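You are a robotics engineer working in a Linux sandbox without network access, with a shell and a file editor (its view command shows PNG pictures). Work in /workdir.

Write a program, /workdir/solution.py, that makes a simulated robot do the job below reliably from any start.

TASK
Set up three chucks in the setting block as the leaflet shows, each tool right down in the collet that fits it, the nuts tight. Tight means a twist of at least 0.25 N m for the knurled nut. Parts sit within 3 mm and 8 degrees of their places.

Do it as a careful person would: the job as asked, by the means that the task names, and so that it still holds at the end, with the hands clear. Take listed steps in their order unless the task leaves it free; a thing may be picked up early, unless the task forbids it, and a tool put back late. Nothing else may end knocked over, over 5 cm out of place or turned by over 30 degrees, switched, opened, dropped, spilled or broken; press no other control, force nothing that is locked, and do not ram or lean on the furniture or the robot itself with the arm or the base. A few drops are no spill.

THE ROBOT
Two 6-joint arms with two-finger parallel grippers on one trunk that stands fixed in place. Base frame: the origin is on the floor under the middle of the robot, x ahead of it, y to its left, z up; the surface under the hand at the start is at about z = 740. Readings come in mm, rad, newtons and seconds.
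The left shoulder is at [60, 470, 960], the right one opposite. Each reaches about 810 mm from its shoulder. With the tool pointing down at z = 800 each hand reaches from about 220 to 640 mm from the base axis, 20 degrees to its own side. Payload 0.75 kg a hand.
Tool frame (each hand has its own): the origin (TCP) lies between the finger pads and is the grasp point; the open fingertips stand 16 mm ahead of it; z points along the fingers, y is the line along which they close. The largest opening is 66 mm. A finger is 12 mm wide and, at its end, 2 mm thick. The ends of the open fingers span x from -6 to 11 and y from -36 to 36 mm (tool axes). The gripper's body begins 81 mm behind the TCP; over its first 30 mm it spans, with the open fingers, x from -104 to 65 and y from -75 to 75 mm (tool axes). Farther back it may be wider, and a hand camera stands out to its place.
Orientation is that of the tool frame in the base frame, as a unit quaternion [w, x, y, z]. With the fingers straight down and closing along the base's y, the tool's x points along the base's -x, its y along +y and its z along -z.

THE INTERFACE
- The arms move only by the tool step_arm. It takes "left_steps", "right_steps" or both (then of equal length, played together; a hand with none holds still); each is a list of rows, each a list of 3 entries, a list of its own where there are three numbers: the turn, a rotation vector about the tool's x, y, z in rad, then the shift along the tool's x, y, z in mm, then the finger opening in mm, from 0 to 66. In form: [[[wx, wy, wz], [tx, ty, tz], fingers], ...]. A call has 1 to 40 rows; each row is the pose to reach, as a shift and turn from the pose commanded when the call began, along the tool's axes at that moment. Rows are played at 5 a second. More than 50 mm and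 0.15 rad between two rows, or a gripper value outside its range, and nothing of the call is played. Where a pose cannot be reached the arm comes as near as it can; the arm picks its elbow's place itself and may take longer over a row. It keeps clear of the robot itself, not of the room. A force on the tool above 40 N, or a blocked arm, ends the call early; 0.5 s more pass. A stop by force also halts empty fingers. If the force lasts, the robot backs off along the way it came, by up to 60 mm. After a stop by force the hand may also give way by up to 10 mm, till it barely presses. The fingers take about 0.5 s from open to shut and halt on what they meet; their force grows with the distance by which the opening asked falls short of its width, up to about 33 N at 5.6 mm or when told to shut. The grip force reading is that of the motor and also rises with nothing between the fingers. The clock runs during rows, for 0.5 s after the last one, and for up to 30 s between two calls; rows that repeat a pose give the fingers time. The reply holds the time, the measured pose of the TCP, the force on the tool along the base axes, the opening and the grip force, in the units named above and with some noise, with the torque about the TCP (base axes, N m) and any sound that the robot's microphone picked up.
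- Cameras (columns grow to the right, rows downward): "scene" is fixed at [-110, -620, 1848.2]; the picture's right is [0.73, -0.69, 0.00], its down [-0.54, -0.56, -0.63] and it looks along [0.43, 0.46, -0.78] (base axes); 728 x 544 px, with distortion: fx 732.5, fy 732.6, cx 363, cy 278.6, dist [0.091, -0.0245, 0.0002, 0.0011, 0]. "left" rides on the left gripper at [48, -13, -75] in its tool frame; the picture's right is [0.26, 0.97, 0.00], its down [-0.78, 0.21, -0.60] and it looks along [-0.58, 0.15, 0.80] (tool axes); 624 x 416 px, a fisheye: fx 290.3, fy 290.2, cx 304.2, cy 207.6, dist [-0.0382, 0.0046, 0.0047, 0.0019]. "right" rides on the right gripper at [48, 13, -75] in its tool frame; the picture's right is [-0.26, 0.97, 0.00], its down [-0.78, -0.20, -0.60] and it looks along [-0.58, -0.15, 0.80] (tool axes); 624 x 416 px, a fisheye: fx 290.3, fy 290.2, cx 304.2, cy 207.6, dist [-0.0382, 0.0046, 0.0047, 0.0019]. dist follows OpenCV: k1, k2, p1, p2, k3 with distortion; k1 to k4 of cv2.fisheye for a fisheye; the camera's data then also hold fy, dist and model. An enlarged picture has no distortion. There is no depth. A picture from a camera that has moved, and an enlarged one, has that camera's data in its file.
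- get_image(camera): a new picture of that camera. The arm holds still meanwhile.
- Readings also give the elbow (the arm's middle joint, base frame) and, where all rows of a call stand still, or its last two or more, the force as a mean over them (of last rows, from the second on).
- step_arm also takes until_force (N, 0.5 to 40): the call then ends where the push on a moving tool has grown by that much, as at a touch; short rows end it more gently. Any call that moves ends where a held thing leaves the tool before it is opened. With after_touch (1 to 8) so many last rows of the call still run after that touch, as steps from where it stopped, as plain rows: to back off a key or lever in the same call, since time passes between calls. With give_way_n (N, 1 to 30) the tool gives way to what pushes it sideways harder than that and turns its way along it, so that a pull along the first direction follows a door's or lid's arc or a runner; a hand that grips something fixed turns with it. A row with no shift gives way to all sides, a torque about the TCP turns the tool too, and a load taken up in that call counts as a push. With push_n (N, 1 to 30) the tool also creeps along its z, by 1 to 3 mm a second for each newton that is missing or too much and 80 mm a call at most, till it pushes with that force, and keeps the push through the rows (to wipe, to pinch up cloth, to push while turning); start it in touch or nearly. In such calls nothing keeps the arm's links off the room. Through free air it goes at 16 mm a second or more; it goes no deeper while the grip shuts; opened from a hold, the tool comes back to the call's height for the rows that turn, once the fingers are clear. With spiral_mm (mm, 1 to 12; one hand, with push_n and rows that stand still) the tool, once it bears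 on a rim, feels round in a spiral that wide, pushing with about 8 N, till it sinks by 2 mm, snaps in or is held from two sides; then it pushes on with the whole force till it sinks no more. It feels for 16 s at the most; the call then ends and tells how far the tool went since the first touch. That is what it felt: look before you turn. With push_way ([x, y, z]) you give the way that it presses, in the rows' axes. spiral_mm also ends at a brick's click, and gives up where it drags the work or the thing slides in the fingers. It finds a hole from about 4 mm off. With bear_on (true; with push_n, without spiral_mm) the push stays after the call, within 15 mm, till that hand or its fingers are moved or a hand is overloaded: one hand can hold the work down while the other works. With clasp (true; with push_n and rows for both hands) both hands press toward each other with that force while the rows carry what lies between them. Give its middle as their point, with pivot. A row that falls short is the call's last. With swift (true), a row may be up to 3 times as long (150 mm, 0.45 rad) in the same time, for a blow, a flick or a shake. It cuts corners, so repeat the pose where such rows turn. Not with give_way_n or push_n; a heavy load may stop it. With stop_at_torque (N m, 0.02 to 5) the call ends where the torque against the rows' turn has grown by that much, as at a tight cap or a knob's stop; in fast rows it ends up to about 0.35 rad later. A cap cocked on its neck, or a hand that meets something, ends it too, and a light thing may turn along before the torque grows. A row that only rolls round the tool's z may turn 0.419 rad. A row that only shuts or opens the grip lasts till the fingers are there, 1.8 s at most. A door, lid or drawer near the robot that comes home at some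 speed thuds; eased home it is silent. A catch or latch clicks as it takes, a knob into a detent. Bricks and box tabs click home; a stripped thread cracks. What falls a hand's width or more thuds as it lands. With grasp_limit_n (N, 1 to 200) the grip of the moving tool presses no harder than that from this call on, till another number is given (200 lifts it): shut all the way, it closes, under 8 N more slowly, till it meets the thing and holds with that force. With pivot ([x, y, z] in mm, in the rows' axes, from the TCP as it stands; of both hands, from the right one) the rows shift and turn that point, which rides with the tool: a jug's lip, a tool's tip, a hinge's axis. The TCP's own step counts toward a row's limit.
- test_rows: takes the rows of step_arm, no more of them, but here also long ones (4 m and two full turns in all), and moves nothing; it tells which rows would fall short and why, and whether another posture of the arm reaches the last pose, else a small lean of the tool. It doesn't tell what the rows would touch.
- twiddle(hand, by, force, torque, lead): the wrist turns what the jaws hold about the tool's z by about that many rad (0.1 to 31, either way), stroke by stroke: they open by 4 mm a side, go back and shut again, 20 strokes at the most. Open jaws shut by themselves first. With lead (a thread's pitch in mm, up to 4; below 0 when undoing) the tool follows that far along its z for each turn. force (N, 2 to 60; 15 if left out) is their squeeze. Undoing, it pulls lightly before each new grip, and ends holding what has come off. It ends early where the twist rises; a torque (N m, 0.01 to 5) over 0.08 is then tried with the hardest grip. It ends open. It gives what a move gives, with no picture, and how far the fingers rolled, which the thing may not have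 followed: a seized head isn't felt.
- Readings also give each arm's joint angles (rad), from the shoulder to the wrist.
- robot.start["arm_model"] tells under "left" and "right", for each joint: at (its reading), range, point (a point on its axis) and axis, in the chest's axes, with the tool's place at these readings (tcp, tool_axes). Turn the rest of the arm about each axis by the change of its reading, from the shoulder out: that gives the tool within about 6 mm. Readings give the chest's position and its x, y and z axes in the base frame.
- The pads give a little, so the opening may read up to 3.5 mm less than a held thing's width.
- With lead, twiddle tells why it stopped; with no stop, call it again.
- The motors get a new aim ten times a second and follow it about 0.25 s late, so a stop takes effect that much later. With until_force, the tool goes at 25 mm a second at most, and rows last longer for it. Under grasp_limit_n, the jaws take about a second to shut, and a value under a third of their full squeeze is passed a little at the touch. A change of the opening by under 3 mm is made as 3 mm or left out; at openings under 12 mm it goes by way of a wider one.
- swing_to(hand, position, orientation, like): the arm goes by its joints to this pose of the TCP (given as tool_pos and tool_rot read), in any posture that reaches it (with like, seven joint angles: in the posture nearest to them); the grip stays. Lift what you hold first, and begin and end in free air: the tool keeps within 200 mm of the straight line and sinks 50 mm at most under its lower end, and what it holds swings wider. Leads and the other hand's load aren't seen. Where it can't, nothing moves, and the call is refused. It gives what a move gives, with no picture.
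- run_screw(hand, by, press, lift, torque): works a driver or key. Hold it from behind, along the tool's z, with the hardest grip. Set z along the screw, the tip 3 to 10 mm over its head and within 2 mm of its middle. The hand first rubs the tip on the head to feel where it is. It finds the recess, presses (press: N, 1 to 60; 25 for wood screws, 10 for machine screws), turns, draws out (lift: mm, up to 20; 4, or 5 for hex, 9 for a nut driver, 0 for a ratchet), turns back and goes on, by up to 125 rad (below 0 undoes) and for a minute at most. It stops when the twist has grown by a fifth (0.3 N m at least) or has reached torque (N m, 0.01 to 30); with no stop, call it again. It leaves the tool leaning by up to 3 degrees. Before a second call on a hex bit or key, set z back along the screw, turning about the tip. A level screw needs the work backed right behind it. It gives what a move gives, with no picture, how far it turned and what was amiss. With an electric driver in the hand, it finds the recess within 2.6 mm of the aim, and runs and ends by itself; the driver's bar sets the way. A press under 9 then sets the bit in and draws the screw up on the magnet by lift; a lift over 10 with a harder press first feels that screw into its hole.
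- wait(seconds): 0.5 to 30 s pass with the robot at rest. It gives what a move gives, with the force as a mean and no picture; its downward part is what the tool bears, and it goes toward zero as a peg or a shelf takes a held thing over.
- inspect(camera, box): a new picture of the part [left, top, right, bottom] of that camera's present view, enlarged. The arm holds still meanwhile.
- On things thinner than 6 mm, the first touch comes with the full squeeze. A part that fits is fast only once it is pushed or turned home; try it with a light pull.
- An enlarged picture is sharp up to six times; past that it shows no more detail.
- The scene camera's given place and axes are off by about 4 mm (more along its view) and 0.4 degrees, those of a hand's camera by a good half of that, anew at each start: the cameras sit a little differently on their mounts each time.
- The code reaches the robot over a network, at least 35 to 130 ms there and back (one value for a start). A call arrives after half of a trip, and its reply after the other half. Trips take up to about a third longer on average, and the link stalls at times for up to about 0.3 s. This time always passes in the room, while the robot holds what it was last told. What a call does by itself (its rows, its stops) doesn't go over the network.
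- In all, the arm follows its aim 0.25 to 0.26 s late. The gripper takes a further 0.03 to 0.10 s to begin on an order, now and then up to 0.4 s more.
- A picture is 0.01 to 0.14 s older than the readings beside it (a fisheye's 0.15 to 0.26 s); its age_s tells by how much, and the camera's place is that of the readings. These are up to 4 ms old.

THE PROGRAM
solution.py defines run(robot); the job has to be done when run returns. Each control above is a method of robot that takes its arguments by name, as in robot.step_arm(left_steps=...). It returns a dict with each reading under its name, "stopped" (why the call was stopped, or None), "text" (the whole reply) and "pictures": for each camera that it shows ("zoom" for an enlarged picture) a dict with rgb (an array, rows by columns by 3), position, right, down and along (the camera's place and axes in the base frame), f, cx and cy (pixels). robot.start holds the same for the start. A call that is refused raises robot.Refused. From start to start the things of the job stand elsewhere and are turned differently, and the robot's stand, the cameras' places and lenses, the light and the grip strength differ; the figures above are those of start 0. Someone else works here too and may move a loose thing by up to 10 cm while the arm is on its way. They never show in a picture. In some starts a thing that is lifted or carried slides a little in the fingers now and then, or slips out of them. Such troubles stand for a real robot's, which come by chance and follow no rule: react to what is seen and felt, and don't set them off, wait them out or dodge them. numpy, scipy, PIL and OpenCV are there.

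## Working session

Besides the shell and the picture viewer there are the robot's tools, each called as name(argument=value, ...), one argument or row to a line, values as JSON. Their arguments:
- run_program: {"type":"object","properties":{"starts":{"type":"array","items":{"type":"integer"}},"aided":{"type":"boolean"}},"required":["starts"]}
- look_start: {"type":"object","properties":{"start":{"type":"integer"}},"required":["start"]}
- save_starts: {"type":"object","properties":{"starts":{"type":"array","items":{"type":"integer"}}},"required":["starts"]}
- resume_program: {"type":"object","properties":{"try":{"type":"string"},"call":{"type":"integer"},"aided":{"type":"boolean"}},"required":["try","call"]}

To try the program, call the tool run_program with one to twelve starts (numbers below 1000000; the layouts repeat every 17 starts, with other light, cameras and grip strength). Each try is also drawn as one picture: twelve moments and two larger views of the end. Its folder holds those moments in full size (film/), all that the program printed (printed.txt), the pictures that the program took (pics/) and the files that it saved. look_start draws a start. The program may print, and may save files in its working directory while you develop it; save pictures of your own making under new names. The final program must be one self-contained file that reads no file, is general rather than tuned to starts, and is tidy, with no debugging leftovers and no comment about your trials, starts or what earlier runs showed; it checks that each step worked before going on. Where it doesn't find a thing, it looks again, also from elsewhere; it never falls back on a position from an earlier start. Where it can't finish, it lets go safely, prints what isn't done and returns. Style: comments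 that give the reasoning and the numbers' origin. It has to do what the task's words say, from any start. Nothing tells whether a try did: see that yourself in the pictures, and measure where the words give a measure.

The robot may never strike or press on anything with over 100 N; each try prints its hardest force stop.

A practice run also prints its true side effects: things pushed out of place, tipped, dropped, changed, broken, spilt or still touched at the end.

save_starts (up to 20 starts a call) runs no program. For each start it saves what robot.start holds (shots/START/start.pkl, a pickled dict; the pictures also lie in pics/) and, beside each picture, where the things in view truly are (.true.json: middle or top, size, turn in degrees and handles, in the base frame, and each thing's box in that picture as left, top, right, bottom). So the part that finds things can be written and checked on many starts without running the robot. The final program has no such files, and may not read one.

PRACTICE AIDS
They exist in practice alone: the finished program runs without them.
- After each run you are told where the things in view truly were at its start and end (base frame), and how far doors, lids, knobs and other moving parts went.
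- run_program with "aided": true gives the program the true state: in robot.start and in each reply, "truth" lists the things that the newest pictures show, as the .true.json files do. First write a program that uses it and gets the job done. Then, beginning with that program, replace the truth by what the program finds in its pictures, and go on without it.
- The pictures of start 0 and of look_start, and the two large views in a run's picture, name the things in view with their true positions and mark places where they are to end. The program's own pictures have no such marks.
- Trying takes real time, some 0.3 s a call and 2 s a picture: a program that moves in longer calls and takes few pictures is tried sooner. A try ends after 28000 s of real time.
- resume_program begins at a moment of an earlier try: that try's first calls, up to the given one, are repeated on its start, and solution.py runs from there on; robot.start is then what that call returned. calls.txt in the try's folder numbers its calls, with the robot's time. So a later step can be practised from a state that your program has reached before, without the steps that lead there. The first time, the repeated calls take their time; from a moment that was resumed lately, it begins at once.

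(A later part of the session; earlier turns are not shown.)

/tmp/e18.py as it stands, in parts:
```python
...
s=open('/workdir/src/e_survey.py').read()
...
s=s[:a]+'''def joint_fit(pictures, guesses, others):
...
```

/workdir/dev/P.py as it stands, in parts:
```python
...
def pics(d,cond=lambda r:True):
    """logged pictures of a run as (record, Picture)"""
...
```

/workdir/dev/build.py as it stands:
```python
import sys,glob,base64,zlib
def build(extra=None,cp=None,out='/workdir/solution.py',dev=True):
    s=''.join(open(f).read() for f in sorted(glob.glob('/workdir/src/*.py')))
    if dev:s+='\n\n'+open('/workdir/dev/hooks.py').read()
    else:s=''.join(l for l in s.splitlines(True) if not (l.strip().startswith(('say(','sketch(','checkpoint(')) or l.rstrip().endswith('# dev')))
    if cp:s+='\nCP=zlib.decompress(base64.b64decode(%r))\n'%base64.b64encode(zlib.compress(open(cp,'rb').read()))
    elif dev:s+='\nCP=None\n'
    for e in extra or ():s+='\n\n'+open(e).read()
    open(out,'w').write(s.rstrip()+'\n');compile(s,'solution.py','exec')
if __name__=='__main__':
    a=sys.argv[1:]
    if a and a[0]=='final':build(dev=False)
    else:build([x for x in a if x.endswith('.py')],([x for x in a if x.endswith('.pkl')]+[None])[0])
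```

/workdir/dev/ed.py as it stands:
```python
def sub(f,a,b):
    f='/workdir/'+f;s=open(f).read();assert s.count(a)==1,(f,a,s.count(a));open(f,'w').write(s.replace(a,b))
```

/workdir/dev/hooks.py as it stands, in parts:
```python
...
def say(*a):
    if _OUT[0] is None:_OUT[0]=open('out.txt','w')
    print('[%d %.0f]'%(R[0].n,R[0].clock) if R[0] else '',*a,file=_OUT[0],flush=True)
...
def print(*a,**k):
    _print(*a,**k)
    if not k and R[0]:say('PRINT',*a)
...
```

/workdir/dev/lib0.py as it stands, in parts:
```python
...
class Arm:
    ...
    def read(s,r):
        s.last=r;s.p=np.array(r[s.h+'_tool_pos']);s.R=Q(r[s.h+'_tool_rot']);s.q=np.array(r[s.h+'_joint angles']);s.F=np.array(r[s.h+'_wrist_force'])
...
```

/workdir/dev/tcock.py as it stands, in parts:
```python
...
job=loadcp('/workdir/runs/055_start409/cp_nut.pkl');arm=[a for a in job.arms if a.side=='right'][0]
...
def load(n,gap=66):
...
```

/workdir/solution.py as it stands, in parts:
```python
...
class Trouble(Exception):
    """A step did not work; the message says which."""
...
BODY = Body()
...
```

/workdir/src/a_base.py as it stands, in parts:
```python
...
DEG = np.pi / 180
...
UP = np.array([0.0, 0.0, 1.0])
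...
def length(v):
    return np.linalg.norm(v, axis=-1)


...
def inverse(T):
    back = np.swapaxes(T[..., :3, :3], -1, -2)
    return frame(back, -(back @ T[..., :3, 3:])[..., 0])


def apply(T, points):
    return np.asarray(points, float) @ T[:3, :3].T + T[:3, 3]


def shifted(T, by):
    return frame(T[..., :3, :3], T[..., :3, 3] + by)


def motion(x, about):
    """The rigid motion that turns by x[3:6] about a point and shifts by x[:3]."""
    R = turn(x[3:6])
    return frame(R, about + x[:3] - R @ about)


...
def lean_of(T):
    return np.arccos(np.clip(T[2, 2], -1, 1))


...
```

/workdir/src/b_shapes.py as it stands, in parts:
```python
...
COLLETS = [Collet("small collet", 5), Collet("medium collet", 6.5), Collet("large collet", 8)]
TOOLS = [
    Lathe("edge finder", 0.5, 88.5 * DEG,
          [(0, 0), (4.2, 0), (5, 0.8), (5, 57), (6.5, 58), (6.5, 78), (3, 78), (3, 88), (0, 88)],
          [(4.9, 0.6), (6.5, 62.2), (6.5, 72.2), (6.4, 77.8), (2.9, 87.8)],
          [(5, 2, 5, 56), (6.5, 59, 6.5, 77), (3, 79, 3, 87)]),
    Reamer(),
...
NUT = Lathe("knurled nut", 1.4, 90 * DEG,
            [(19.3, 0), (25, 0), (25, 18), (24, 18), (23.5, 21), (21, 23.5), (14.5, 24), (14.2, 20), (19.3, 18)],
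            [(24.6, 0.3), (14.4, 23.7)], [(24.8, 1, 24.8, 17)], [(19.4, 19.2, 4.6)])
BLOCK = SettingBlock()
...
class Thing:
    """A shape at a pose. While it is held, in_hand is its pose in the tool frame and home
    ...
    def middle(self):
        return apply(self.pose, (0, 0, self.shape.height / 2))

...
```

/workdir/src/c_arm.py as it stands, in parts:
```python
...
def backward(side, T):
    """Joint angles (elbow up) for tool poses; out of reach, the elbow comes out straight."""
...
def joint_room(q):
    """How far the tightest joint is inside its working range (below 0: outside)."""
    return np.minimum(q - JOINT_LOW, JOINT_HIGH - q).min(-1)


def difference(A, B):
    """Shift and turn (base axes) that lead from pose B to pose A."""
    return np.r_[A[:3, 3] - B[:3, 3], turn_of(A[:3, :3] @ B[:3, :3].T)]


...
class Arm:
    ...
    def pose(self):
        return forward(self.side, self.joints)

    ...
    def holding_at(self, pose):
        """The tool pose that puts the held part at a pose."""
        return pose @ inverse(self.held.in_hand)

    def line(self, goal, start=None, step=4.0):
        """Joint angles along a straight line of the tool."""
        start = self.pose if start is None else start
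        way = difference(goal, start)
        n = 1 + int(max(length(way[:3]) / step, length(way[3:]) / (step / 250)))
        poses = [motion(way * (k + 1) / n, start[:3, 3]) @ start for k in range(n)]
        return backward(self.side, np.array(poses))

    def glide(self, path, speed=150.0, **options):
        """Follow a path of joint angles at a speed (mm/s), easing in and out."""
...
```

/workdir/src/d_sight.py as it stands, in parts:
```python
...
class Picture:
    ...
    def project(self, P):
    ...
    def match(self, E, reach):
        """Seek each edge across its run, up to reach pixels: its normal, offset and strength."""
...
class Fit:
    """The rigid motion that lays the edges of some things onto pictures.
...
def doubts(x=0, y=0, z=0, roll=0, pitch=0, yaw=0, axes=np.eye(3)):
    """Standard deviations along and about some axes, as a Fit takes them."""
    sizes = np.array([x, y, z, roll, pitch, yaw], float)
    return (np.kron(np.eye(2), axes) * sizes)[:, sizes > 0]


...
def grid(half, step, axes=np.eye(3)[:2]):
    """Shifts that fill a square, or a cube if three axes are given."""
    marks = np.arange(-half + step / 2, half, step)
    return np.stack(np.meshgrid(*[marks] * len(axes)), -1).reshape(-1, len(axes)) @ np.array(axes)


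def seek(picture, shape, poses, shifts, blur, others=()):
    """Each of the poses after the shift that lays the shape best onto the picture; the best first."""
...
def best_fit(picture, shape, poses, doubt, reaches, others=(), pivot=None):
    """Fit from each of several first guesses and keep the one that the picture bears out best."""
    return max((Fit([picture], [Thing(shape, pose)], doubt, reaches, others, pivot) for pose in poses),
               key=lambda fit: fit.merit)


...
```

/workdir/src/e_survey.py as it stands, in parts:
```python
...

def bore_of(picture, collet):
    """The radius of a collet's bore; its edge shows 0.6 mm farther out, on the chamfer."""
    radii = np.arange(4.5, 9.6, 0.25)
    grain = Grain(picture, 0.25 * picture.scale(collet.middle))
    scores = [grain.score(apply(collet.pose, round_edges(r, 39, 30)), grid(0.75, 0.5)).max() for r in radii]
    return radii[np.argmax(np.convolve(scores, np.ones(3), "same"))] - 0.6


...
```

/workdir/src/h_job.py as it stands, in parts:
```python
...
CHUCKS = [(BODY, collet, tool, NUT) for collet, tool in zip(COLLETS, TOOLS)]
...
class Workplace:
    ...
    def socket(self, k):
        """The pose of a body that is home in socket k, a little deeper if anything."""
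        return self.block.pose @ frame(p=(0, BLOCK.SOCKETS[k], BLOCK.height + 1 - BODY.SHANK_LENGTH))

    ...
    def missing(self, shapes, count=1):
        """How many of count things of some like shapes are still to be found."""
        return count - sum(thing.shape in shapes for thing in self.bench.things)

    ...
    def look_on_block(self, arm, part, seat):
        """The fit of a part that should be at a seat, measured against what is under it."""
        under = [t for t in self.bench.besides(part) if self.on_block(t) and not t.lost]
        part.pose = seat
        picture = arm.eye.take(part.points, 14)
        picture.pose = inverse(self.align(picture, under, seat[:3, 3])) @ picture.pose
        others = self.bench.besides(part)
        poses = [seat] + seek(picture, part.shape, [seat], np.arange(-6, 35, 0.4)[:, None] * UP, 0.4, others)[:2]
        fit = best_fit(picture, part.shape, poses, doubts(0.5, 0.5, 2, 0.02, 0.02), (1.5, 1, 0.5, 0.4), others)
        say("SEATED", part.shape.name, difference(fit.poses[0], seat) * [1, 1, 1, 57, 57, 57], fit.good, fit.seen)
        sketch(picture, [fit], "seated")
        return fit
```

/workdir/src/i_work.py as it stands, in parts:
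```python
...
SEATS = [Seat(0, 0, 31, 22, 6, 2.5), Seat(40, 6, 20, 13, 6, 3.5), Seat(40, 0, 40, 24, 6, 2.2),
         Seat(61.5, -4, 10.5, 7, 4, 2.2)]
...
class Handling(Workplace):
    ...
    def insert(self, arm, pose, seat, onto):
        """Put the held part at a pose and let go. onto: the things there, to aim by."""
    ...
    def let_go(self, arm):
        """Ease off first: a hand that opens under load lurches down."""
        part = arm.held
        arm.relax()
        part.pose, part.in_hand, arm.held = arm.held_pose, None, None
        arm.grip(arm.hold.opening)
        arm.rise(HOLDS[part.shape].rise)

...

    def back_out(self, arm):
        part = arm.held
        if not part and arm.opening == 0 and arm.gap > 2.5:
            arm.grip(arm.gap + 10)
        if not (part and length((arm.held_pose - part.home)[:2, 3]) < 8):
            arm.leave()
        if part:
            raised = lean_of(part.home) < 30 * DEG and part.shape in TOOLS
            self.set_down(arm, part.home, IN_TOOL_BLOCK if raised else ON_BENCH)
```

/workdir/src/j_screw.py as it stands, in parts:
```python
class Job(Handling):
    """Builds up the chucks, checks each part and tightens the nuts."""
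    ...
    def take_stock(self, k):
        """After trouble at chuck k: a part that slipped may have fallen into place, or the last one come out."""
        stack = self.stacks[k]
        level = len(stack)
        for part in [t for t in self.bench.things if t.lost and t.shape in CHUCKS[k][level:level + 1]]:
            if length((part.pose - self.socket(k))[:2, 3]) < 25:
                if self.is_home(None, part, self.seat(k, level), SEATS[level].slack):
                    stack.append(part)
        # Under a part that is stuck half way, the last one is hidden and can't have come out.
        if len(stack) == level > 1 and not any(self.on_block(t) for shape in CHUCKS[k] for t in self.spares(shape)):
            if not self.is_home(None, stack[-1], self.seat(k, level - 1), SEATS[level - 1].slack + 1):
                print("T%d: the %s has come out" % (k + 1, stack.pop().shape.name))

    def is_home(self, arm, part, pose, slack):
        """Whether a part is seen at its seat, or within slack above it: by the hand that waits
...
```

```bash
cd /workdir && cp /tmp/src_ctx14a/e_survey.py src/e_survey.py && cat > /tmp/ed1.py <<'E'
import sys;sys.path.insert(0,'dev')
from ed import sub
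sub('src/e_survey.py','''def bore_of(picture, collet):''','''def cocked_fit(picture, nut, others):
    """The fit of a nut that has caught askew, by up to 20 degrees, on the collet or the thread's start."""
    poses = [motion(np.r_[0, 0, 0, lean], nut.middle) @ nut.pose for lean in grid(0.35, 0.1)]
    shifts = (grid(6, 1.2)[:, None] + np.arange(-1, 28, 1.2)[:, None] * UP).reshape(-1, 3)
    poses = seek(picture, NUT, poses, shifts, 0.8, others)[:10]
    return best_fit(picture, NUT, poses, doubts(1, 1, 1, 0.05, 0.05), (2, 1.5, 1, 0.5, 0.4), others)


def bore_of(picture, collet):''')
sub('src/h_job.py','''        say("SEATED", part.shape.name,''','''        # A nut that sits true scores 0.7 or more in most views, a cocked one 0.6 at most unless it is fitted so.
        if part.shape is NUT and fit.share < 0.7:
            cocked = cocked_fit(picture, part, others)
            say("cocked", difference(cocked.poses[0], seat) * [1, 1, 1, 57, 57, 57], cocked.good, cocked.seen, fit.good, fit.seen)
            fit = cocked if cocked.share > max(fit.share + 0.2, 0.6) else fit
        say("SEATED", part.shape.name,''')
E
python3 /tmp/ed1.py && cat > dev/tcock2.py <<'E'
from tcock import *
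import S
others=[t for t in job.bench.things if t.shape is not NUT]
for n in (534,538,542,546,549,552,557):
    p=load(n);t=time.time();f=cocked_fit(p,Thing(NUT,seat),others);print('   ',(difference(f.poses[0],seat)*[1,1,1,57,57,57]).round(1),f.good,f.seen,round(time.time()-t,1))
E
cat > dev/tcock3.py <<'E'
from P import *
import S,re
from multiprocessing import Pool
S.say=lambda *a:None
def one(d):
    o=[]
    ns={int(m[1]):m[2] for m in (re.match(r'\[(\d+) \d+\] SEATED (.*?) \[',l) for l in open(d+'/out.txt')) if m}
    for r,p in pics(d,lambda r:r['n'] in ns and (ns[r['n']]=='knurled nut' or ns[r['n']] in [t.name for t in TOOLS])):
        T=r['T'];B=[t for t in T if t.shape is BLOCK][0];on=[t for t in T if abs(apply(inverse(B.pose),t.middle)[:2]).min()<10 and length(t.middle-B.middle)<130]
        c=np.array([length(p.project(t.middle[None])[0]-p.size/2) if t.shape.name==ns[r['n']] else 1e9 for t in on]);part=on[c.argmin()]
        under=[t for t in on if t is not part];others=[t for t in T if t is not part]
        f=Fit([p],under,doubts(2,2,.5,.002,.002,.004),(2,1,.5,.4),[t for t in T if t not in under],part.pose[:3,3])
        if f.share>.3:p.pose=inverse(f.move)@p.pose
        neg=part.shape is not NUT
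        if neg:part,others=Thing(NUT,shifted(part.pose,21.5*UP)),T
        seat=part.pose
        poses=[seat]+seek(p,NUT,[seat],np.arange(-6,35,.4)[:,None]*UP,.4,others)[:2]
        fit=best_fit(p,NUT,poses,doubts(.5,.5,2,.02,.02),(1.5,1,.5,.4),others)
        c=cocked_fit(p,part,others)
        o.append((neg,fit.share,c.share,(difference(c.poses[0],seat)*[1,1,1,57,57,57]).round(1),d[-12:],r['n']))
    return o
if __name__=='__main__':
    D=[d for d in sorted(glob.glob('/workdir/runs/04[789]_*')) if __import__('os').path.exists(d+'/log.pkl')]
    O=sum(Pool(4).map(one,D),[])
    for neg in (0,1):
        X=[x for x in O if x[0]==neg];print('neg' if neg else 'pos',len(X),'cocked share',np.percentile([x[2] for x in X],[0,5,50,95,100]).round(2),'gain',np.percentile([x[2]-x[1] for x in X],[50,90,99,100]).round(2))
        for x in sorted(X,key=lambda x:-(x[2] if neg else x[2]-x[1]))[:7]:print('  ',round(x[1],2),round(x[2],2),*x[3:])
E
cd dev && python3 tcock2.py | grep -v align | tail -7; OMP_NUM_THREADS=1 timeout 550 python3 tcock3.py
```

```text
    [-2.8 -0.6  2.7  0.6 -5.4 -0. ] 29 37 0.4
    [-1.  -0.4  1.6  1.1 -6.1 -0.1] 35 37 0.3
    [-3.8 -1.4  3.1  1.6 -5.9 -0.1] 32 43 0.4
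    [-2.9 -4.9  4.2  0.7 -5.4 -0. ] 27 43 0.3
    [-1.7 -0.9  2.3  0.6 -5.4 -0. ] 32 37 0.3
    [-1.5  0.2  1.8  4.2 -6.1  0.1] 32 44 0.3
    [-2.8 -4.9  4.4  0.8 -5.8 -0. ] 26 43 0.3
pos 147 cocked share [0.63 0.66 0.82 0.97 1.  ] gain [0.   0.15 0.36 0.39]
   0.52 0.91 [ 0.5  0.8  1.1 -0.3  1.1 -0. ] 049_start213 671
   0.46 0.83 [-0.4  1.3  0.3 -0.1  0.4  0. ] 048_start203 577
   0.62 0.97 [-0.5 -1.1  0.5 -0.5 -0.1  0. ] 047_start141 629
   0.66 0.95 [ 0.5  0.8  0.  -0.6  0.6 -0. ] 049_start213 640
   0.65 0.93 [-0.9 -0.   0.5  0.4  0.4 -0. ] 048_start204 515
   0.6 0.86 [-0.6  0.8  0.2  0.   0.2  0. ] 048_start206 514
   0.73 0.97 [-0.7  0.6  1.3 -0.2  0.5 -0. ] 048_start204 643
neg 88 cocked share [0.35 0.38 0.44 0.56 0.63] gain [0.18 0.23 0.28 0.33]
   0.44 0.63 [ -0.7   2.    0.8 -16.4   5.8   0.1] 048_start209 387
   0.53 0.61 [ -4.2   2.9   0.8 -10.6  10.7   0. ] 047_start141 397
   0.43 0.59 [ -6.6  -1.9  -0.4 -15.9   6.1   0.1] 047_start150 599
   0.35 0.59 [ -7.5  -1.4   0.1 -17.2  10.4  -0.2] 048_start145 418
   0.37 0.56 [  4.2   0.3  -0.2 -11.8 -17.6   0. ] 047_start158 344
   0.21 0.55 [  0.5   9.1  -0.   16.7 -16.8   0. ] 047_start143 413
   0.29 0.53 [ -5.4  -1.3  -0.7 -17.    0.7   0.1] 048_start201 492
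```

```bash
cd /workdir && cat > /tmp/ed1.py <<'E'
import sys;sys.path.insert(0,'dev')
from ed import sub
sub('src/h_job.py','''        # A nut that sits true scores 0.7 or more in most views, a cocked one 0.6 at most unless it is fitted so.
''','''        # A cocked nut can match 60 % of a plumb one's edges, and a chuck with no nut as many of a cocked one's.
''')
sub('src/h_job.py','''            fit = cocked if cocked.share > max(fit.share + 0.2, 0.6) else fit
''','''            if cocked.share > max(fit.share + 0.1, 0.66) and lean_of(cocked.poses[0]) > 3 * DEG:
                fit = cocked
''')
sub('src/j_screw.py','''        level = len(stack)
        for part in [t for t in self.bench.things if t.lost and t.shape in CHUCKS[k][level:level + 1]]:
            if length((part.pose - self.socket(k))[:2, 3]) < 25:
                if self.is_home(None, part, self.seat(k, level), SEATS[level].slack):
                    stack.append(part)
''','''        level = len(stack)
        for shape in CHUCKS[k][level:level + 1]:
            parts = [t for t in self.bench.things
                     if t.lost and t.shape is shape and length((t.pose - self.socket(k))[:2, 3]) < 25]
            # One that no survey has found again may be what is in the way.
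            if not parts and self.missing([shape], sum(shape in chuck for chuck in CHUCKS)):
                parts = [Thing(shape, self.seat(k, level))]
                self.bench.things += parts
            if parts and self.is_home(None, parts[0], self.seat(k, level), SEATS[level].slack):
                stack.append(parts[0])
''')
E
python3 /tmp/ed1.py; grep -n "^CHUCKS" -A2 src/*.py; sed -n 241,262p src/b_shapes.py; sed -n 49,70p src/i_work.py; grep -n "^HOLDS" -A10 src/f_plan.py | cut -d- -f2-; grep -n "def relax" -A12 src/c_arm.py | cut -d- -f2-; grep -n "def reach" -A14 src/c_arm.py | cut -d- -f2-; grep -n "checkpoint" runs/055_*/out.txt
```

```text
src/h_job.py:4:CHUCKS = [(BODY, collet, tool, NUT) for collet, tool in zip(COLLETS, TOOLS)]
src/h_job.py-5-LIKE_PARTS = [([NUT], 3), ([BODY], 3), (COLLETS, 3)] + [([tool], 1) for tool in TOOLS]
src/h_job.py-6-
class Thing:
    """A shape at a pose. While it is held, in_hand is its pose in the tool frame and home
    where it was taken from. A lost thing may be anywhere.

    bore: a collet's, as measured. flats: the scores so far for each further turn of a body.
    """

    def __init__(self, shape, pose):
        self.shape, self.pose = shape, pose
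        self.in_hand = self.home = self.bore = None
        self.yaw_known = self.lost = False
        self.flats = 0.0

    @property
    def middle(self):
        return apply(self.pose, (0, 0, self.shape.height / 2))

    @property
    def points(self):
        return apply(self.pose, self.shape.points)

    @property
        """Bring an open hand over the part and see just where it is; returns the arm and the tool's pose to grip at."""
        for _ in range(3):
            cost, arm, grasp = self.best_grasp(part, hold, goal, rise)
            say("grasp", part.shape.name, part.middle, arm.side, "cost %.1f tilt %.0f" % (cost, np.arccos(-grasp[2, 2]) / DEG), hold.z, round(hold.roll / DEG), hold.ahead)
            if not np.isfinite(cost):
                raise Cramped("no hand can take the %s where it is" % part.shape.name)
            planned, known = part.pose, part.yaw_known
            self.park(but=arm)
            self.bench.travel(arm, backward(arm.side, shifted(planned @ grasp, hold.rise * UP)), hold.opening)
            picture = self.locate(arm, part, 12)
            if picture is None:
                part.lost = True
                self.misses.append(planned @ grasp)
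                raise Trouble("the %s is not where it was" % part.shape.name)
            if part.shape in COLLETS and part.upright:
                self.check_bore(picture, part)
            # A standing body's flats show only from near by, and they may call for another grasp.
            by_flats = part.yaw_known and hold is HOLDS[BODY]
            pose = part.pose if by_flats else turned_like(part.pose, planned)
            if by_flats <= known and length(difference(pose, planned)[3:]) < 0.2:
                return arm, pose @ grasp
        raise Trouble("the %s looks different from each side" % part.shape.name)
130:HOLDS = {BODY: Hold(49, 4, 42), NUT: Hold(12.5, 9, 50),
         TOOLS[0]: Hold(68, 4, 13, 48), TOOLS[1]: Hold(72, 4, 14, 48), TOOLS[2]: Hold(70, 4, 20, 48)}
132:HOLDS.update({shape: Hold(32, 9, 32) for shape in COLLETS})
# The thinner a lying part, the nearer to the fingertips it has to be taken. Past the
# steepest tilts, the hand camera would meet the bench when the part is laid down.
LYING_HOLDS = {BODY: Hold(46, 8, 42, tilts=(20, 130)), NUT: Hold(12.5, 9, 50, tilts=(20, 145)),
               TOOLS[0]: Hold(67, 13, 13, tilts=(30, 130)), TOOLS[1]: Hold(67, 13, 14, tilts=(30, 130)),
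               TOOLS[2]: Hold(68, 11, 20, tilts=(30, 130))}
LYING_HOLDS.update({shape: Hold(31, 10, 32, tilts=(20, 130)) for shape in COLLETS})
# One that stands on its head has to be laid down too, so it is taken as high up as its collar allows.
HEAD_HOLDS = {**LYING_HOLDS, BODY: Hold(37, 8, 42, tilts=(110, 130))}
HEAD_HOLDS.update({shape: Hold(28, 10, 32, tilts=(110, 135)) for shape in COLLETS})
# Heights and widths at which a part can be taken for want of room, just to get it into the open.
243:    def relax(self):
        """Aim at where the arm is, so that it leans on nothing."""
        self.direction = np.zeros(6)
        self.follow([self.joints], free=False)

    @property
    def held_pose(self):
        return self.pose @ self.held.in_hand

    def holding_at(self, pose):
        """The tool pose that puts the held part at a pose."""
        return pose @ inverse(self.held.in_hand)

277:    def reach(self, goal, within):
        """Glide to a pose in a straight line. One miss may be chance; one that recurs is aimed off."""
        off = np.zeros(3)
        for attempt in range(6):
            self.glide(self.line(shifted(goal, off)), speed=60)
            miss = goal[:3, 3] - self.pose[:3, 3]
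            say("  reach", miss)
            if length(miss) < within * (1 + attempt / 6):
                return
            if length(miss) > 14:
                break
            off += 0.6 * miss * (attempt > 0)
        raise Trouble("the %s hand is held up %.0f mm short" % (self.side, length(miss)))

    def rise(self, height, speed=80.0):
runs/055_start403/out.txt:305:[395 538] checkpoint nut
runs/055_start405/out.txt:301:[390 539] checkpoint nut
runs/055_start409/out.txt:380:[480 669] checkpoint nut
```

```bash
cd /workdir && cat > dev/x39.py <<'E'
# nuts (and one collet) are let go askew on purpose
_rng=[None];_done=[];_lg=Job.let_go
def _lg2(s,arm):
    if _rng[0] is None:_rng[0]=np.random.default_rng(int(abs(s.robot.start['pictures']['scene']['position'][0])*10+s.robot.start['right_tool_pos'][0]*10)%9973)
    r=_rng[0];p=arm.held;P=arm.held_pose
    k=int(np.argmin([length((P-s.socket(k))[:2,3]) for k in range(3)]))
    if length((P-s.socket(k))[:2,3])<10 and (p.shape is NUT or p.shape is COLLETS[1]) and (p.shape,k) not in _done:
        _done.append((p.shape,k))
        a=r.uniform(0,6.28);d=np.array([np.cos(a),np.sin(a),0])
        if p.shape is NUT:up,off,lean=r.uniform(8,13),r.uniform(2.5,4),r.uniform(4,10)*DEG
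        else:up,off,lean=r.uniform(22,26),r.uniform(4,7),r.uniform(10,25)*DEG
        P=shifted(P,up*UP);arm.glide(arm.line(arm.holding_at(P)),speed=30,free=False)
        P=motion(np.r_[off*d,lean*np.cross(UP,d)],apply(P,(0,0,12)))@P
        if joint_room(backward(arm.side,arm.holding_at(P)))>0:arm.glide(arm.line(arm.holding_at(P)),speed=30,free=False)
        say('COCK',p.shape.name,k,round(up,1),round(off,1),round(lean/DEG))
    _lg(s,arm)
Job.let_go=_lg2
E
python3 dev/build.py dev/x39.py
```

```text
(no output)
```

run_program(
  starts=[409,403,405,411,412,413],
)

```text
start 409: the program ran to its end; ended at 215 s after 103 calls; force stops 3, the hardest at 40 N; side effects: none; picture: runs/056_start409/film.png
truly, at the start (base frame, mm): chuck body middle [481.0, -145.0, 773.0], turned -8.0 degrees; small collet middle [439.0, 70.0, 760.0], turned -79.0 degrees; edge finder middle [507.0, -313.0, 790.0], turned -115.0 degrees; chuck body middle [539.0, 196.0, 773.0], turned -88.0 degrees; medium collet middle [368.0, 52.0, 760.0], turned 75.0 degrees; reamer middle [457.0, -290.0, 794.0], turned -115.0 degrees; chuck body middle [620.0, 207.0, 773.0], turned -138.0 degrees; large collet middle [482.0, -81.0, 760.0], turned 17.0 degrees; test bar middle [556.0, -337.0, 788.0], turned -115.0 degrees; knurled nut middle [411.0, -117.0, 752.0], turned 4.0 degrees; knurled nut middle [369.0, -232.0, 752.0], turned 63.0 degrees; knurled nut middle [373.0, -339.0, 752.0], turned -54.0 degrees; locking pin middle [450.0, 266.0, 764.0], turned -90.0 degrees; tool block middle [507.0, -313.0, 757.0], turned -115.0 degrees; pin rest middle [450.0, 255.0, 752.0], turned -90.0 degrees; letter t type middle [417.0, 381.0, 767.0], turned -90.0 degrees
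truly, at the end (base frame, mm): chuck body middle [481.0, -145.0, 773.0], turned -8.0 degrees; small collet middle [439.0, 70.0, 760.0], turned -79.0 degrees; edge finder middle [507.0, -313.0, 790.0], turned -115.0 degrees; chuck body middle [539.0, 196.0, 773.0], turned -88.0 degrees; medium collet middle [368.0, 52.0, 760.0], turned 75.0 degrees; reamer middle [457.0, -290.0, 794.0], turned -115.0 degrees; chuck body middle [590.0, -35.0, 783.0], turned -90.0 degrees; large collet middle [482.0, -81.0, 760.0], turned 17.0 degrees; test bar middle [556.0, -337.0, 788.0], turned -115.0 degrees; knurled nut middle [411.0, -117.0, 752.0], turned 4.0 degrees; knurled nut middle [369.0, -232.0, 752.0], turned 63.0 degrees; knurled nut middle [373.0, -339.0, 752.0], turned -54.0 degrees
Giving up: 'Job' object has no attribute 'robot'
the left arm stopped in row 5 (left hand): the force on the tool passed its limit at 40 N (the readings are from after the stop); the commanded pose is now the measured one
the left arm stopped in row 4 (left hand): the force on the tool passed its limit at 40 N (the readings are from after the stop); the commanded pose is now the measured one
the left arm stopped in row 5 (left hand): the force on the tool passed its limit at 40 N (the readings are from after the stop); the commanded pose is now the measured one
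the left arm stopped in row 8 (left hand): the arm was blocked; the commanded pose is now the measured one
the chuck body slipped out of the fingers
Not done - T1: chuck body, small collet, edge finder, knurled nut, tightening; T2: chuck body, medium collet, reamer, knurled nut, tightening; T3: chuck body, large collet, test bar, knurled nut, tightening

start 403: the program ran to its end; ended at 287 s after 123 calls; force stops 0; side effects: chuck is still touched; picture: runs/056_start403/film.png
truly, at the start (base frame, mm): chuck body middle [587.0, 28.0, 773.0], turned 111.0 degrees; small collet middle [419.0, 4.0, 760.0], turned -167.0 degrees; edge finder middle [533.0, -259.0, 790.0], turned -89.0 degrees; chuck body middle [340.0, 45.0, 773.0], turned 98.0 degrees; medium collet middle [423.0, 145.0, 760.0], turned -85.0 degrees; reamer middle [478.0, -261.0, 794.0], turned -89.0 degrees; chuck body middle [514.0, 211.0, 773.0], turned -89.0 degrees; large collet middle [312.0, -179.0, 760.0], turned 22.0 degrees; test bar middle [588.0, -258.0, 788.0], turned -89.0 degrees; knurled nut middle [387.0, -96.0, 752.0], turned 153.0 degrees; knurled nut middle [338.0, -263.0, 752.0], turned -115.0 degrees; knurled nut middle [381.0, -362.0, 752.0], turned -11.0 degrees; locking pin middle [400.0, 266.0, 764.0], turned -90.0 degrees; tool block middle [533.0, -259.0, 757.0], turned -89.0 degrees; pin rest middle [400.0, 255.0, 752.0], turned -90.0 degrees; letter t type middle [367.0, 381.0, 767.0], turned -90.0 degrees
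truly, at the end (base frame, mm): chuck body middle [587.0, 28.0, 773.0], turned 111.0 degrees; small collet middle [419.0, 4.0, 760.0], turned -167.0 degrees; edge finder middle [533.0, -259.0, 790.0], turned -89.0 degrees; chuck body middle [340.0, 45.0, 773.0], turned 98.0 degrees; medium collet middle [423.0, 145.0, 760.0], turned -85.0 degrees; reamer middle [478.0, -261.0, 794.0], turned -89.0 degrees; chuck body middle [538.0, 68.0, 790.0], turned -69.0 degrees; large collet middle [312.0, -179.0, 760.0], turned 22.0 degrees; test bar middle [588.0, -258.0, 788.0], turned -89.0 degrees; knurled nut middle [387.0, -96.0, 752.0], turned 153.0 degrees; knurled nut middle [338.0, -263.0, 752.0], turned -115.0 degrees; knurled nut middle [381.0, -362.0, 752.0], turned -11.0 degrees; chuck block middle [551.0, 73.0, 755.0], turned -89.0 degrees; locking pin middle [400.0, 266.0, 764.0], turned -90.0 degrees; pin rest middle [400.0, 255.0, 752.0], turned -90.0 degrees; leaflet middle [799.0, -82.0, 873.0], turned -81.0 degrees
T1: the chuck body slipped out of the fingers
Giving up: 'Job' object has no attribute 'robot'

start 405: the program ran to its end; ended at 225 s after 112 calls; force stops 0; side effects: chuck is still touched; picture: runs/056_start405/film.png
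truly, at the start (base frame, mm): chuck body middle [399.0, -151.0, 773.0], turned -22.0 degrees; small collet middle [325.0, 38.0, 760.0], turned 98.0 degrees; edge finder middle [517.0, -300.0, 790.0], turned -77.0 degrees; chuck body middle [574.0, -121.0, 773.0], turned 156.0 degrees; medium collet middle [271.0, -34.0, 760.0], turned 104.0 degrees; reamer middle [463.0, -312.0, 794.0], turned -77.0 degrees; chuck body middle [571.0, 13.0, 773.0], turned 10.0 degrees; large collet middle [385.0, 8.0, 760.0], turned 157.0 degrees; test bar middle [571.0, -288.0, 788.0], turned -77.0 degrees; knurled nut middle [312.0, -104.0, 752.0], turned 9.0 degrees; knurled nut middle [277.0, -226.0, 752.0], turned -86.0 degrees; knurled nut middle [275.0, -340.0, 752.0], turned 151.0 degrees; locator screw middle [408.0, -475.0, 767.0], turned -90.0 degrees; tool block middle [517.0, -300.0, 757.0], turned -77.0 degrees; screw block middle [408.0, -475.0, 754.0], turned -90.0 degrees; hub blank middle [510.0, -510.0, 754.0], turned -90.0 degrees
truly, at the end (base frame, mm): chuck body middle [399.0, -151.0, 773.0], turned -22.0 degrees; small collet middle [325.0, 38.0, 760.0], turned 98.0 degrees; edge finder middle [517.0, -300.0, 790.0], turned -77.0 degrees; chuck body middle [574.0, -121.0, 773.0], turned 156.0 degrees; medium collet middle [271.0, -34.0, 760.0], turned 104.0 degrees; reamer middle [463.0, -312.0, 794.0], turned -77.0 degrees; chuck body middle [572.0, 14.0, 773.0], turned 11.0 degrees; large collet middle [385.0, 8.0, 760.0], turned 157.0 degrees; test bar middle [571.0, -288.0, 788.0], turned -77.0 degrees; knurled nut middle [312.0, -104.0, 752.0], turned 9.0 degrees; knurled nut middle [277.0, -226.0, 752.0], turned -86.0 degrees; knurled nut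 middle [275.0, -340.0, 752.0], turned 151.0 degrees; chuck block middle [475.0, 82.0, 755.0], turned -90.0 degrees; leaflet middle [741.0, -91.0, 873.0], turned -97.0 degrees; tool block middle [517.0, -300.0, 757.0], turned -77.0 degrees; leaflet middle [709.0, 400.0, 873.0], turned -90.0 degrees
Giving up: 'Job' object has no attribute 'robot'

start 411: the program ran to its end; ended at 216 s after 111 calls; force stops 0; side effects: chuck is still touched; picture: runs/056_start411/film.png
truly, at the start (base frame, mm): chuck body middle [405.0, -23.0, 773.0], turned 90.0 degrees; small collet middle [393.0, 135.0, 760.0], turned -159.0 degrees; edge finder middle [504.0, -170.0, 790.0], turned -59.0 degrees; chuck body middle [423.0, 43.0, 773.0], turned -157.0 degrees; medium collet middle [322.0, 160.0, 760.0], turned 94.0 degrees; reamer middle [457.0, -198.0, 794.0], turned -59.0 degrees; chuck body middle [624.0, -51.0, 773.0], turned 43.0 degrees; large collet middle [343.0, 211.0, 760.0], turned 8.0 degrees; test bar middle [551.0, -141.0, 788.0], turned -59.0 degrees; knurled nut middle [304.0, -18.0, 752.0], turned -81.0 degrees; knurled nut middle [363.0, -92.0, 752.0], turned -1.0 degrees; knurled nut middle [337.0, -186.0, 752.0], turned -28.0 degrees; tool block middle [504.0, -170.0, 757.0], turned -59.0 degrees; locator screw middle [458.0, -325.0, 767.0], turned -90.0 degrees; chuck block middle [525.0, 232.0, 755.0], turned -90.0 degrees; locking pin middle [400.0, 416.0, 764.0], turned -90.0 degrees
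truly, at the end (base frame, mm): chuck body middle [405.0, -23.0, 773.0], turned 90.0 degrees; small collet middle [393.0, 135.0, 760.0], turned -159.0 degrees; edge finder middle [504.0, -170.0, 790.0], turned -59.0 degrees; chuck body middle [421.0, 41.0, 773.0], turned -156.0 degrees; medium collet middle [322.0, 160.0, 760.0], turned 94.0 degrees; reamer middle [457.0, -198.0, 794.0], turned -59.0 degrees; chuck body middle [624.0, -51.0, 773.0], turned 43.0 degrees; large collet middle [343.0, 211.0, 760.0], turned 8.0 degrees; test bar middle [551.0, -141.0, 788.0], turned -59.0 degrees; knurled nut middle [304.0, -18.0, 752.0], turned -81.0 degrees; knurled nut middle [363.0, -92.0, 752.0], turned -1.0 degrees; knurled nut middle [337.0, -186.0, 752.0], turned -28.0 degrees; chuck block middle [525.0, 232.0, 755.0], turned -90.0 degrees; tool block middle [504.0, -170.0, 757.0], turned -59.0 degrees; locking pin middle [400.0, 416.0, 764.0], turned -90.0 degrees; locator screw middle [458.0, -325.0, 767.0], turned -90.0 degrees
Giving up: 'Job' object has no attribute 'robot'

start 412: the program ran to its end; ended at 229 s after 105 calls; force stops 0; side effects: chuck is still touched; picture: runs/056_start412/film.png
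truly, at the start (base frame, mm): chuck body middle [499.0, 304.0, 773.0], turned -114.0 degrees; small collet middle [339.0, 172.0, 760.0], turned -15.0 degrees; edge finder middle [453.0, -229.0, 790.0], turned -60.0 degrees; chuck body middle [386.0, 87.0, 773.0], turned 53.0 degrees; medium collet middle [425.0, 249.0, 760.0], turned -2.0 degrees; reamer middle [405.0, -256.0, 794.0], turned -60.0 degrees; chuck body middle [388.0, -18.0, 773.0], turned 83.0 degrees; large collet middle [282.0, 78.0, 760.0], turned 83.0 degrees; test bar middle [501.0, -201.0, 788.0], turned -60.0 degrees; knurled nut middle [278.0, -15.0, 752.0], turned -94.0 degrees; knurled nut middle [375.0, -112.0, 752.0], turned -66.0 degrees; knurled nut middle [302.0, -230.0, 752.0], turned -94.0 degrees; locking pin middle [350.0, 366.0, 764.0], turned -90.0 degrees; chuck block middle [475.0, 182.0, 755.0], turned -90.0 degrees; pin rest middle [350.0, 355.0, 752.0], turned -90.0 degrees; letter h type middle [363.0, 481.0, 767.0], turned -90.0 degrees
truly, at the end (base frame, mm): chuck body middle [498.0, 305.0, 773.0], turned -114.0 degrees; small collet middle [339.0, 172.0, 760.0], turned -15.0 degrees; edge finder middle [453.0, -229.0, 790.0], turned -60.0 degrees; chuck body middle [386.0, 87.0, 773.0], turned 53.0 degrees; medium collet middle [425.0, 249.0, 760.0], turned -2.0 degrees; reamer middle [405.0, -256.0, 794.0], turned -60.0 degrees; chuck body middle [388.0, -18.0, 773.0], turned 83.0 degrees; large collet middle [282.0, 78.0, 760.0], turned 83.0 degrees; test bar middle [501.0, -201.0, 788.0], turned -60.0 degrees; knurled nut middle [278.0, -15.0, 752.0], turned -94.0 degrees; knurled nut middle [375.0, -112.0, 752.0], turned -66.0 degrees; knurled nut middle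 [302.0, -230.0, 752.0], turned -94.0 degrees; chuck block middle [475.0, 182.0, 755.0], turned -90.0 degrees; locking pin middle [350.0, 366.0, 764.0], turned -90.0 degrees; pin rest middle [350.0, 355.0, 752.0], turned -90.0 degrees; letter h type middle [363.0, 481.0, 767.0], turned -90.0 degrees
Giving up: 'Job' object has no attribute 'robot'

start 413: the program ran to its end; ended at 177 s after 95 calls; force stops 0; side effects: chuck is still touched; picture: runs/056_start413/film.png
truly, at the start (base frame, mm): chuck body middle [277.0, 97.0, 773.0], turned -63.0 degrees; small collet middle [276.0, -66.0, 760.0], turned 134.0 degrees; edge finder middle [494.0, -422.0, 790.0], turned -102.0 degrees; chuck body middle [395.0, -194.0, 773.0], turned 124.0 degrees; medium collet middle [408.0, 84.0, 760.0], turned 156.0 degrees; reamer middle [440.0, -410.0, 794.0], turned -102.0 degrees; chuck body middle [533.0, 28.0, 773.0], turned -44.0 degrees; large collet middle [379.0, -119.0, 760.0], turned 117.0 degrees; test bar middle [548.0, -433.0, 788.0], turned -102.0 degrees; knurled nut middle [283.0, -148.0, 752.0], turned -172.0 degrees; knurled nut middle [337.0, -282.0, 752.0], turned -146.0 degrees; knurled nut middle [293.0, -418.0, 752.0], turned -111.0 degrees; locking pin middle [350.0, 166.0, 764.0], turned -90.0 degrees; pin rest middle [350.0, 155.0, 752.0], turned -90.0 degrees; chuck block middle [481.0, -25.0, 755.0], turned -81.0 degrees; letter h type middle [363.0, 281.0, 767.0], turned -90.0 degrees
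truly, at the end (base frame, mm): chuck body middle [280.0, 96.0, 773.0], turned -63.0 degrees; small collet middle [276.0, -66.0, 760.0], turned 134.0 degrees; edge finder middle [494.0, -422.0, 790.0], turned -102.0 degrees; chuck body middle [395.0, -194.0, 773.0], turned 124.0 degrees; medium collet middle [408.0, 84.0, 760.0], turned 156.0 degrees; reamer middle [440.0, -410.0, 794.0], turned -102.0 degrees; chuck body middle [533.0, 28.0, 773.0], turned -44.0 degrees; large collet middle [379.0, -119.0, 760.0], turned 117.0 degrees; test bar middle [548.0, -433.0, 788.0], turned -102.0 degrees; knurled nut middle [283.0, -148.0, 752.0], turned -172.0 degrees; knurled nut middle [337.0, -282.0, 752.0], turned -146.0 degrees; knurled nut middle [293.0, -418.0, 752.0], turned -111.0 degrees; locking pin middle [350.0, 166.0, 764.0], turned -90.0 degrees; pin rest middle [350.0, 155.0, 752.0], turned -90.0 degrees; letter t type middle [317.0, 281.0, 767.0], turned -90.0 degrees; letter h type middle [363.0, 281.0, 767.0], turned -90.0 degrees
Giving up: 'Job' object has no attribute 'robot'
```

```bash
cd /workdir && sed -i 's/s\.robot\.start/R[0].start/g' dev/x39.py && sed -n '/^def run/,$p' src/j_screw.py; grep -n "def rise" -A30 src/c_arm.py | cut -d- -f2-; tail -22 runs/056_start409/out.txt | cut -c1-170
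```

```text
def run(robot):
    job = Job(robot)
    try:
        job.work()
    except Exception as reason:       # whatever it is, the hands have to let go and clear the work
        say(traceback.format_exc())
        print("Giving up:", reason)
        job.withdraw()
    try:
        job.park()
    except Trouble as trouble:
        print(trouble)
    print("Not done - " + "; ".join(job.undone()) if job.undone() else "All three chucks are set up and tight.")
291:    def rise(self, height, speed=80.0):
        """Straight up, as far as the joints allow; they have some room beyond their working range."""
        path = self.line(shifted(self.pose, height * UP))
        path = path[np.minimum.accumulate(joint_room(path)) > -0.15]
        try:
            if len(path):
                self.glide(path, speed)
        except Shortfall:
            pass

    def leave(self):
        """Up to a height of 920, where the hand and what it holds are clear of the tallest chuck."""
        if self.pose[2, 3] < 900:
            self.rise(920 - self.pose[2, 3])


    ~~~~~~~~~~~^^^^^^^^^^^^^^^^^^^^^^^^^^^^^^^^^^^^^^^^^^^^^^^^^^^^
  File "solution.py", line 2237, in insert
    self.let_go(arm)
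    ~~~~~~~~~~~^^^^^
  File "solution.py", line 2610, in _lg2
    if _rng[0] is None:_rng[0]=np.random.default_rng(int(abs(s.robot.start['pictures']['scene']['position'][0])*10+s.robot.start['right_tool_pos'][0]*10)%9973)
                                                             ^^^^^^^
AttributeError: 'Job' object has no attribute 'robot'

[96 200] PRINT Giving up: 'Job' object has no attribute 'robot'
[97 201] !! stopped in row 5 (left hand): the force on the tool passed its limit at 40 N (the readings are from after the stop); the commanded pose is now the measured on
[97 201] PRINT the left arm stopped in row 5 (left hand): the force on the tool passed its limit at 40 N (the readings are from after the stop); the commanded pose is now
[98 202] !! stopped in row 4 (left hand): the force on the tool passed its limit at 40 N (the readings are from after the stop); the commanded pose is now the measured on
[98 202] PRINT the left arm stopped in row 4 (left hand): the force on the tool passed its limit at 40 N (the readings are from after the stop); the commanded pose is now
[99 204] !! stopped in row 5 (left hand): the force on the tool passed its limit at 40 N (the readings are from after the stop); the commanded pose is now the measured on
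[99 204] PRINT the left arm stopped in row 5 (left hand): the force on the tool passed its limit at 40 N (the readings are from after the stop); the commanded pose is now
[100 206] !! stopped in row 8 (left hand): the arm was blocked; the commanded pose is now the measured one None
[100 206] PRINT the left arm stopped in row 8 (left hand): the arm was blocked; the commanded pose is now the measured one
[101 208] !! stopped in row 5 (left hand): the held thing left the tool; the commanded pose is now the measured one None
[101 208] PRINT the chuck body slipped out of the fingers
[103 215] PRINT Not done - T1: chuck body, small collet, edge finder, knurled nut, tightening; T2: chuck body, medium collet, reamer, knurled nut, tightening; T3: chuck b
[103 215] real 231.6388692855835
```

```bash
cd /workdir && cat > /tmp/ed1.py <<'E'
import sys;sys.path.insert(0,'dev')
from ed import sub
sub('src/i_work.py','''    def back_out(self, arm):
        part = arm.held
''','''    def back_out(self, arm):
        # A body that is well into its socket would jam if pulled; it is left there, and checked later.
        if arm.held and any(length((arm.held_pose - self.socket(k))[:3, 3]) < SEATS[0].safe for k in range(3)):
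            arm.held.lost = True
            self.let_go(arm)
        part = arm.held
''')
E
python3 /tmp/ed1.py; python3 - <<'E'
s=open('/workdir/dev/x39.py').read()
s=s.replace("    _lg(s,arm)\nJob","    if length((P-s.socket(k))[:2,3])<10 and p.shape is BODY and k==1 and BODY not in _done:\n        _done.append(BODY);raise Trouble('TEST')\n    _lg(s,arm)\nJob")
open('/workdir/dev/x39.py','w').write(s)
E
python3 dev/build.py dev/x39.py; python3 -c "
import ast;ast.parse(open('/workdir/solution.py').read())"; tail -22 solution.py; grep -n "^def joint_room" -A3 src/c_arm.py
```

```text
CP=None


# nuts (and one collet) are let go askew on purpose
_rng=[None];_done=[];_lg=Job.let_go
def _lg2(s,arm):
    if _rng[0] is None:_rng[0]=np.random.default_rng(int(abs(R[0].start['pictures']['scene']['position'][0])*10+R[0].start['right_tool_pos'][0]*10)%9973)
    r=_rng[0];p=arm.held;P=arm.held_pose
    k=int(np.argmin([length((P-s.socket(k))[:2,3]) for k in range(3)]))
    if length((P-s.socket(k))[:2,3])<10 and (p.shape is NUT or p.shape is COLLETS[1]) and (p.shape,k) not in _done:
        _done.append((p.shape,k))
        a=r.uniform(0,6.28);d=np.array([np.cos(a),np.sin(a),0])
        if p.shape is NUT:up,off,lean=r.uniform(8,13),r.uniform(2.5,4),r.uniform(4,10)*DEG
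        else:up,off,lean=r.uniform(22,26),r.uniform(4,7),r.uniform(10,25)*DEG
        P=shifted(P,up*UP);arm.glide(arm.line(arm.holding_at(P)),speed=30,free=False)
        P=motion(np.r_[off*d,lean*np.cross(UP,d)],apply(P,(0,0,12)))@P
        if joint_room(backward(arm.side,arm.holding_at(P)))>0:arm.glide(arm.line(arm.holding_at(P)),speed=30,free=False)
        say('COCK',p.shape.name,k,round(up,1),round(off,1),round(lean/DEG))
    if length((P-s.socket(k))[:2,3])<10 and p.shape is BODY and k==1 and BODY not in _done:
        _done.append(BODY);raise Trouble('TEST')
    _lg(s,arm)
Job.let_go=_lg2
46:def joint_room(q):
47-    """How far the tightest joint is inside its working range (below 0: outside)."""
48-    return np.minimum(q - JOINT_LOW, JOINT_HIGH - q).min(-1)
49-
```

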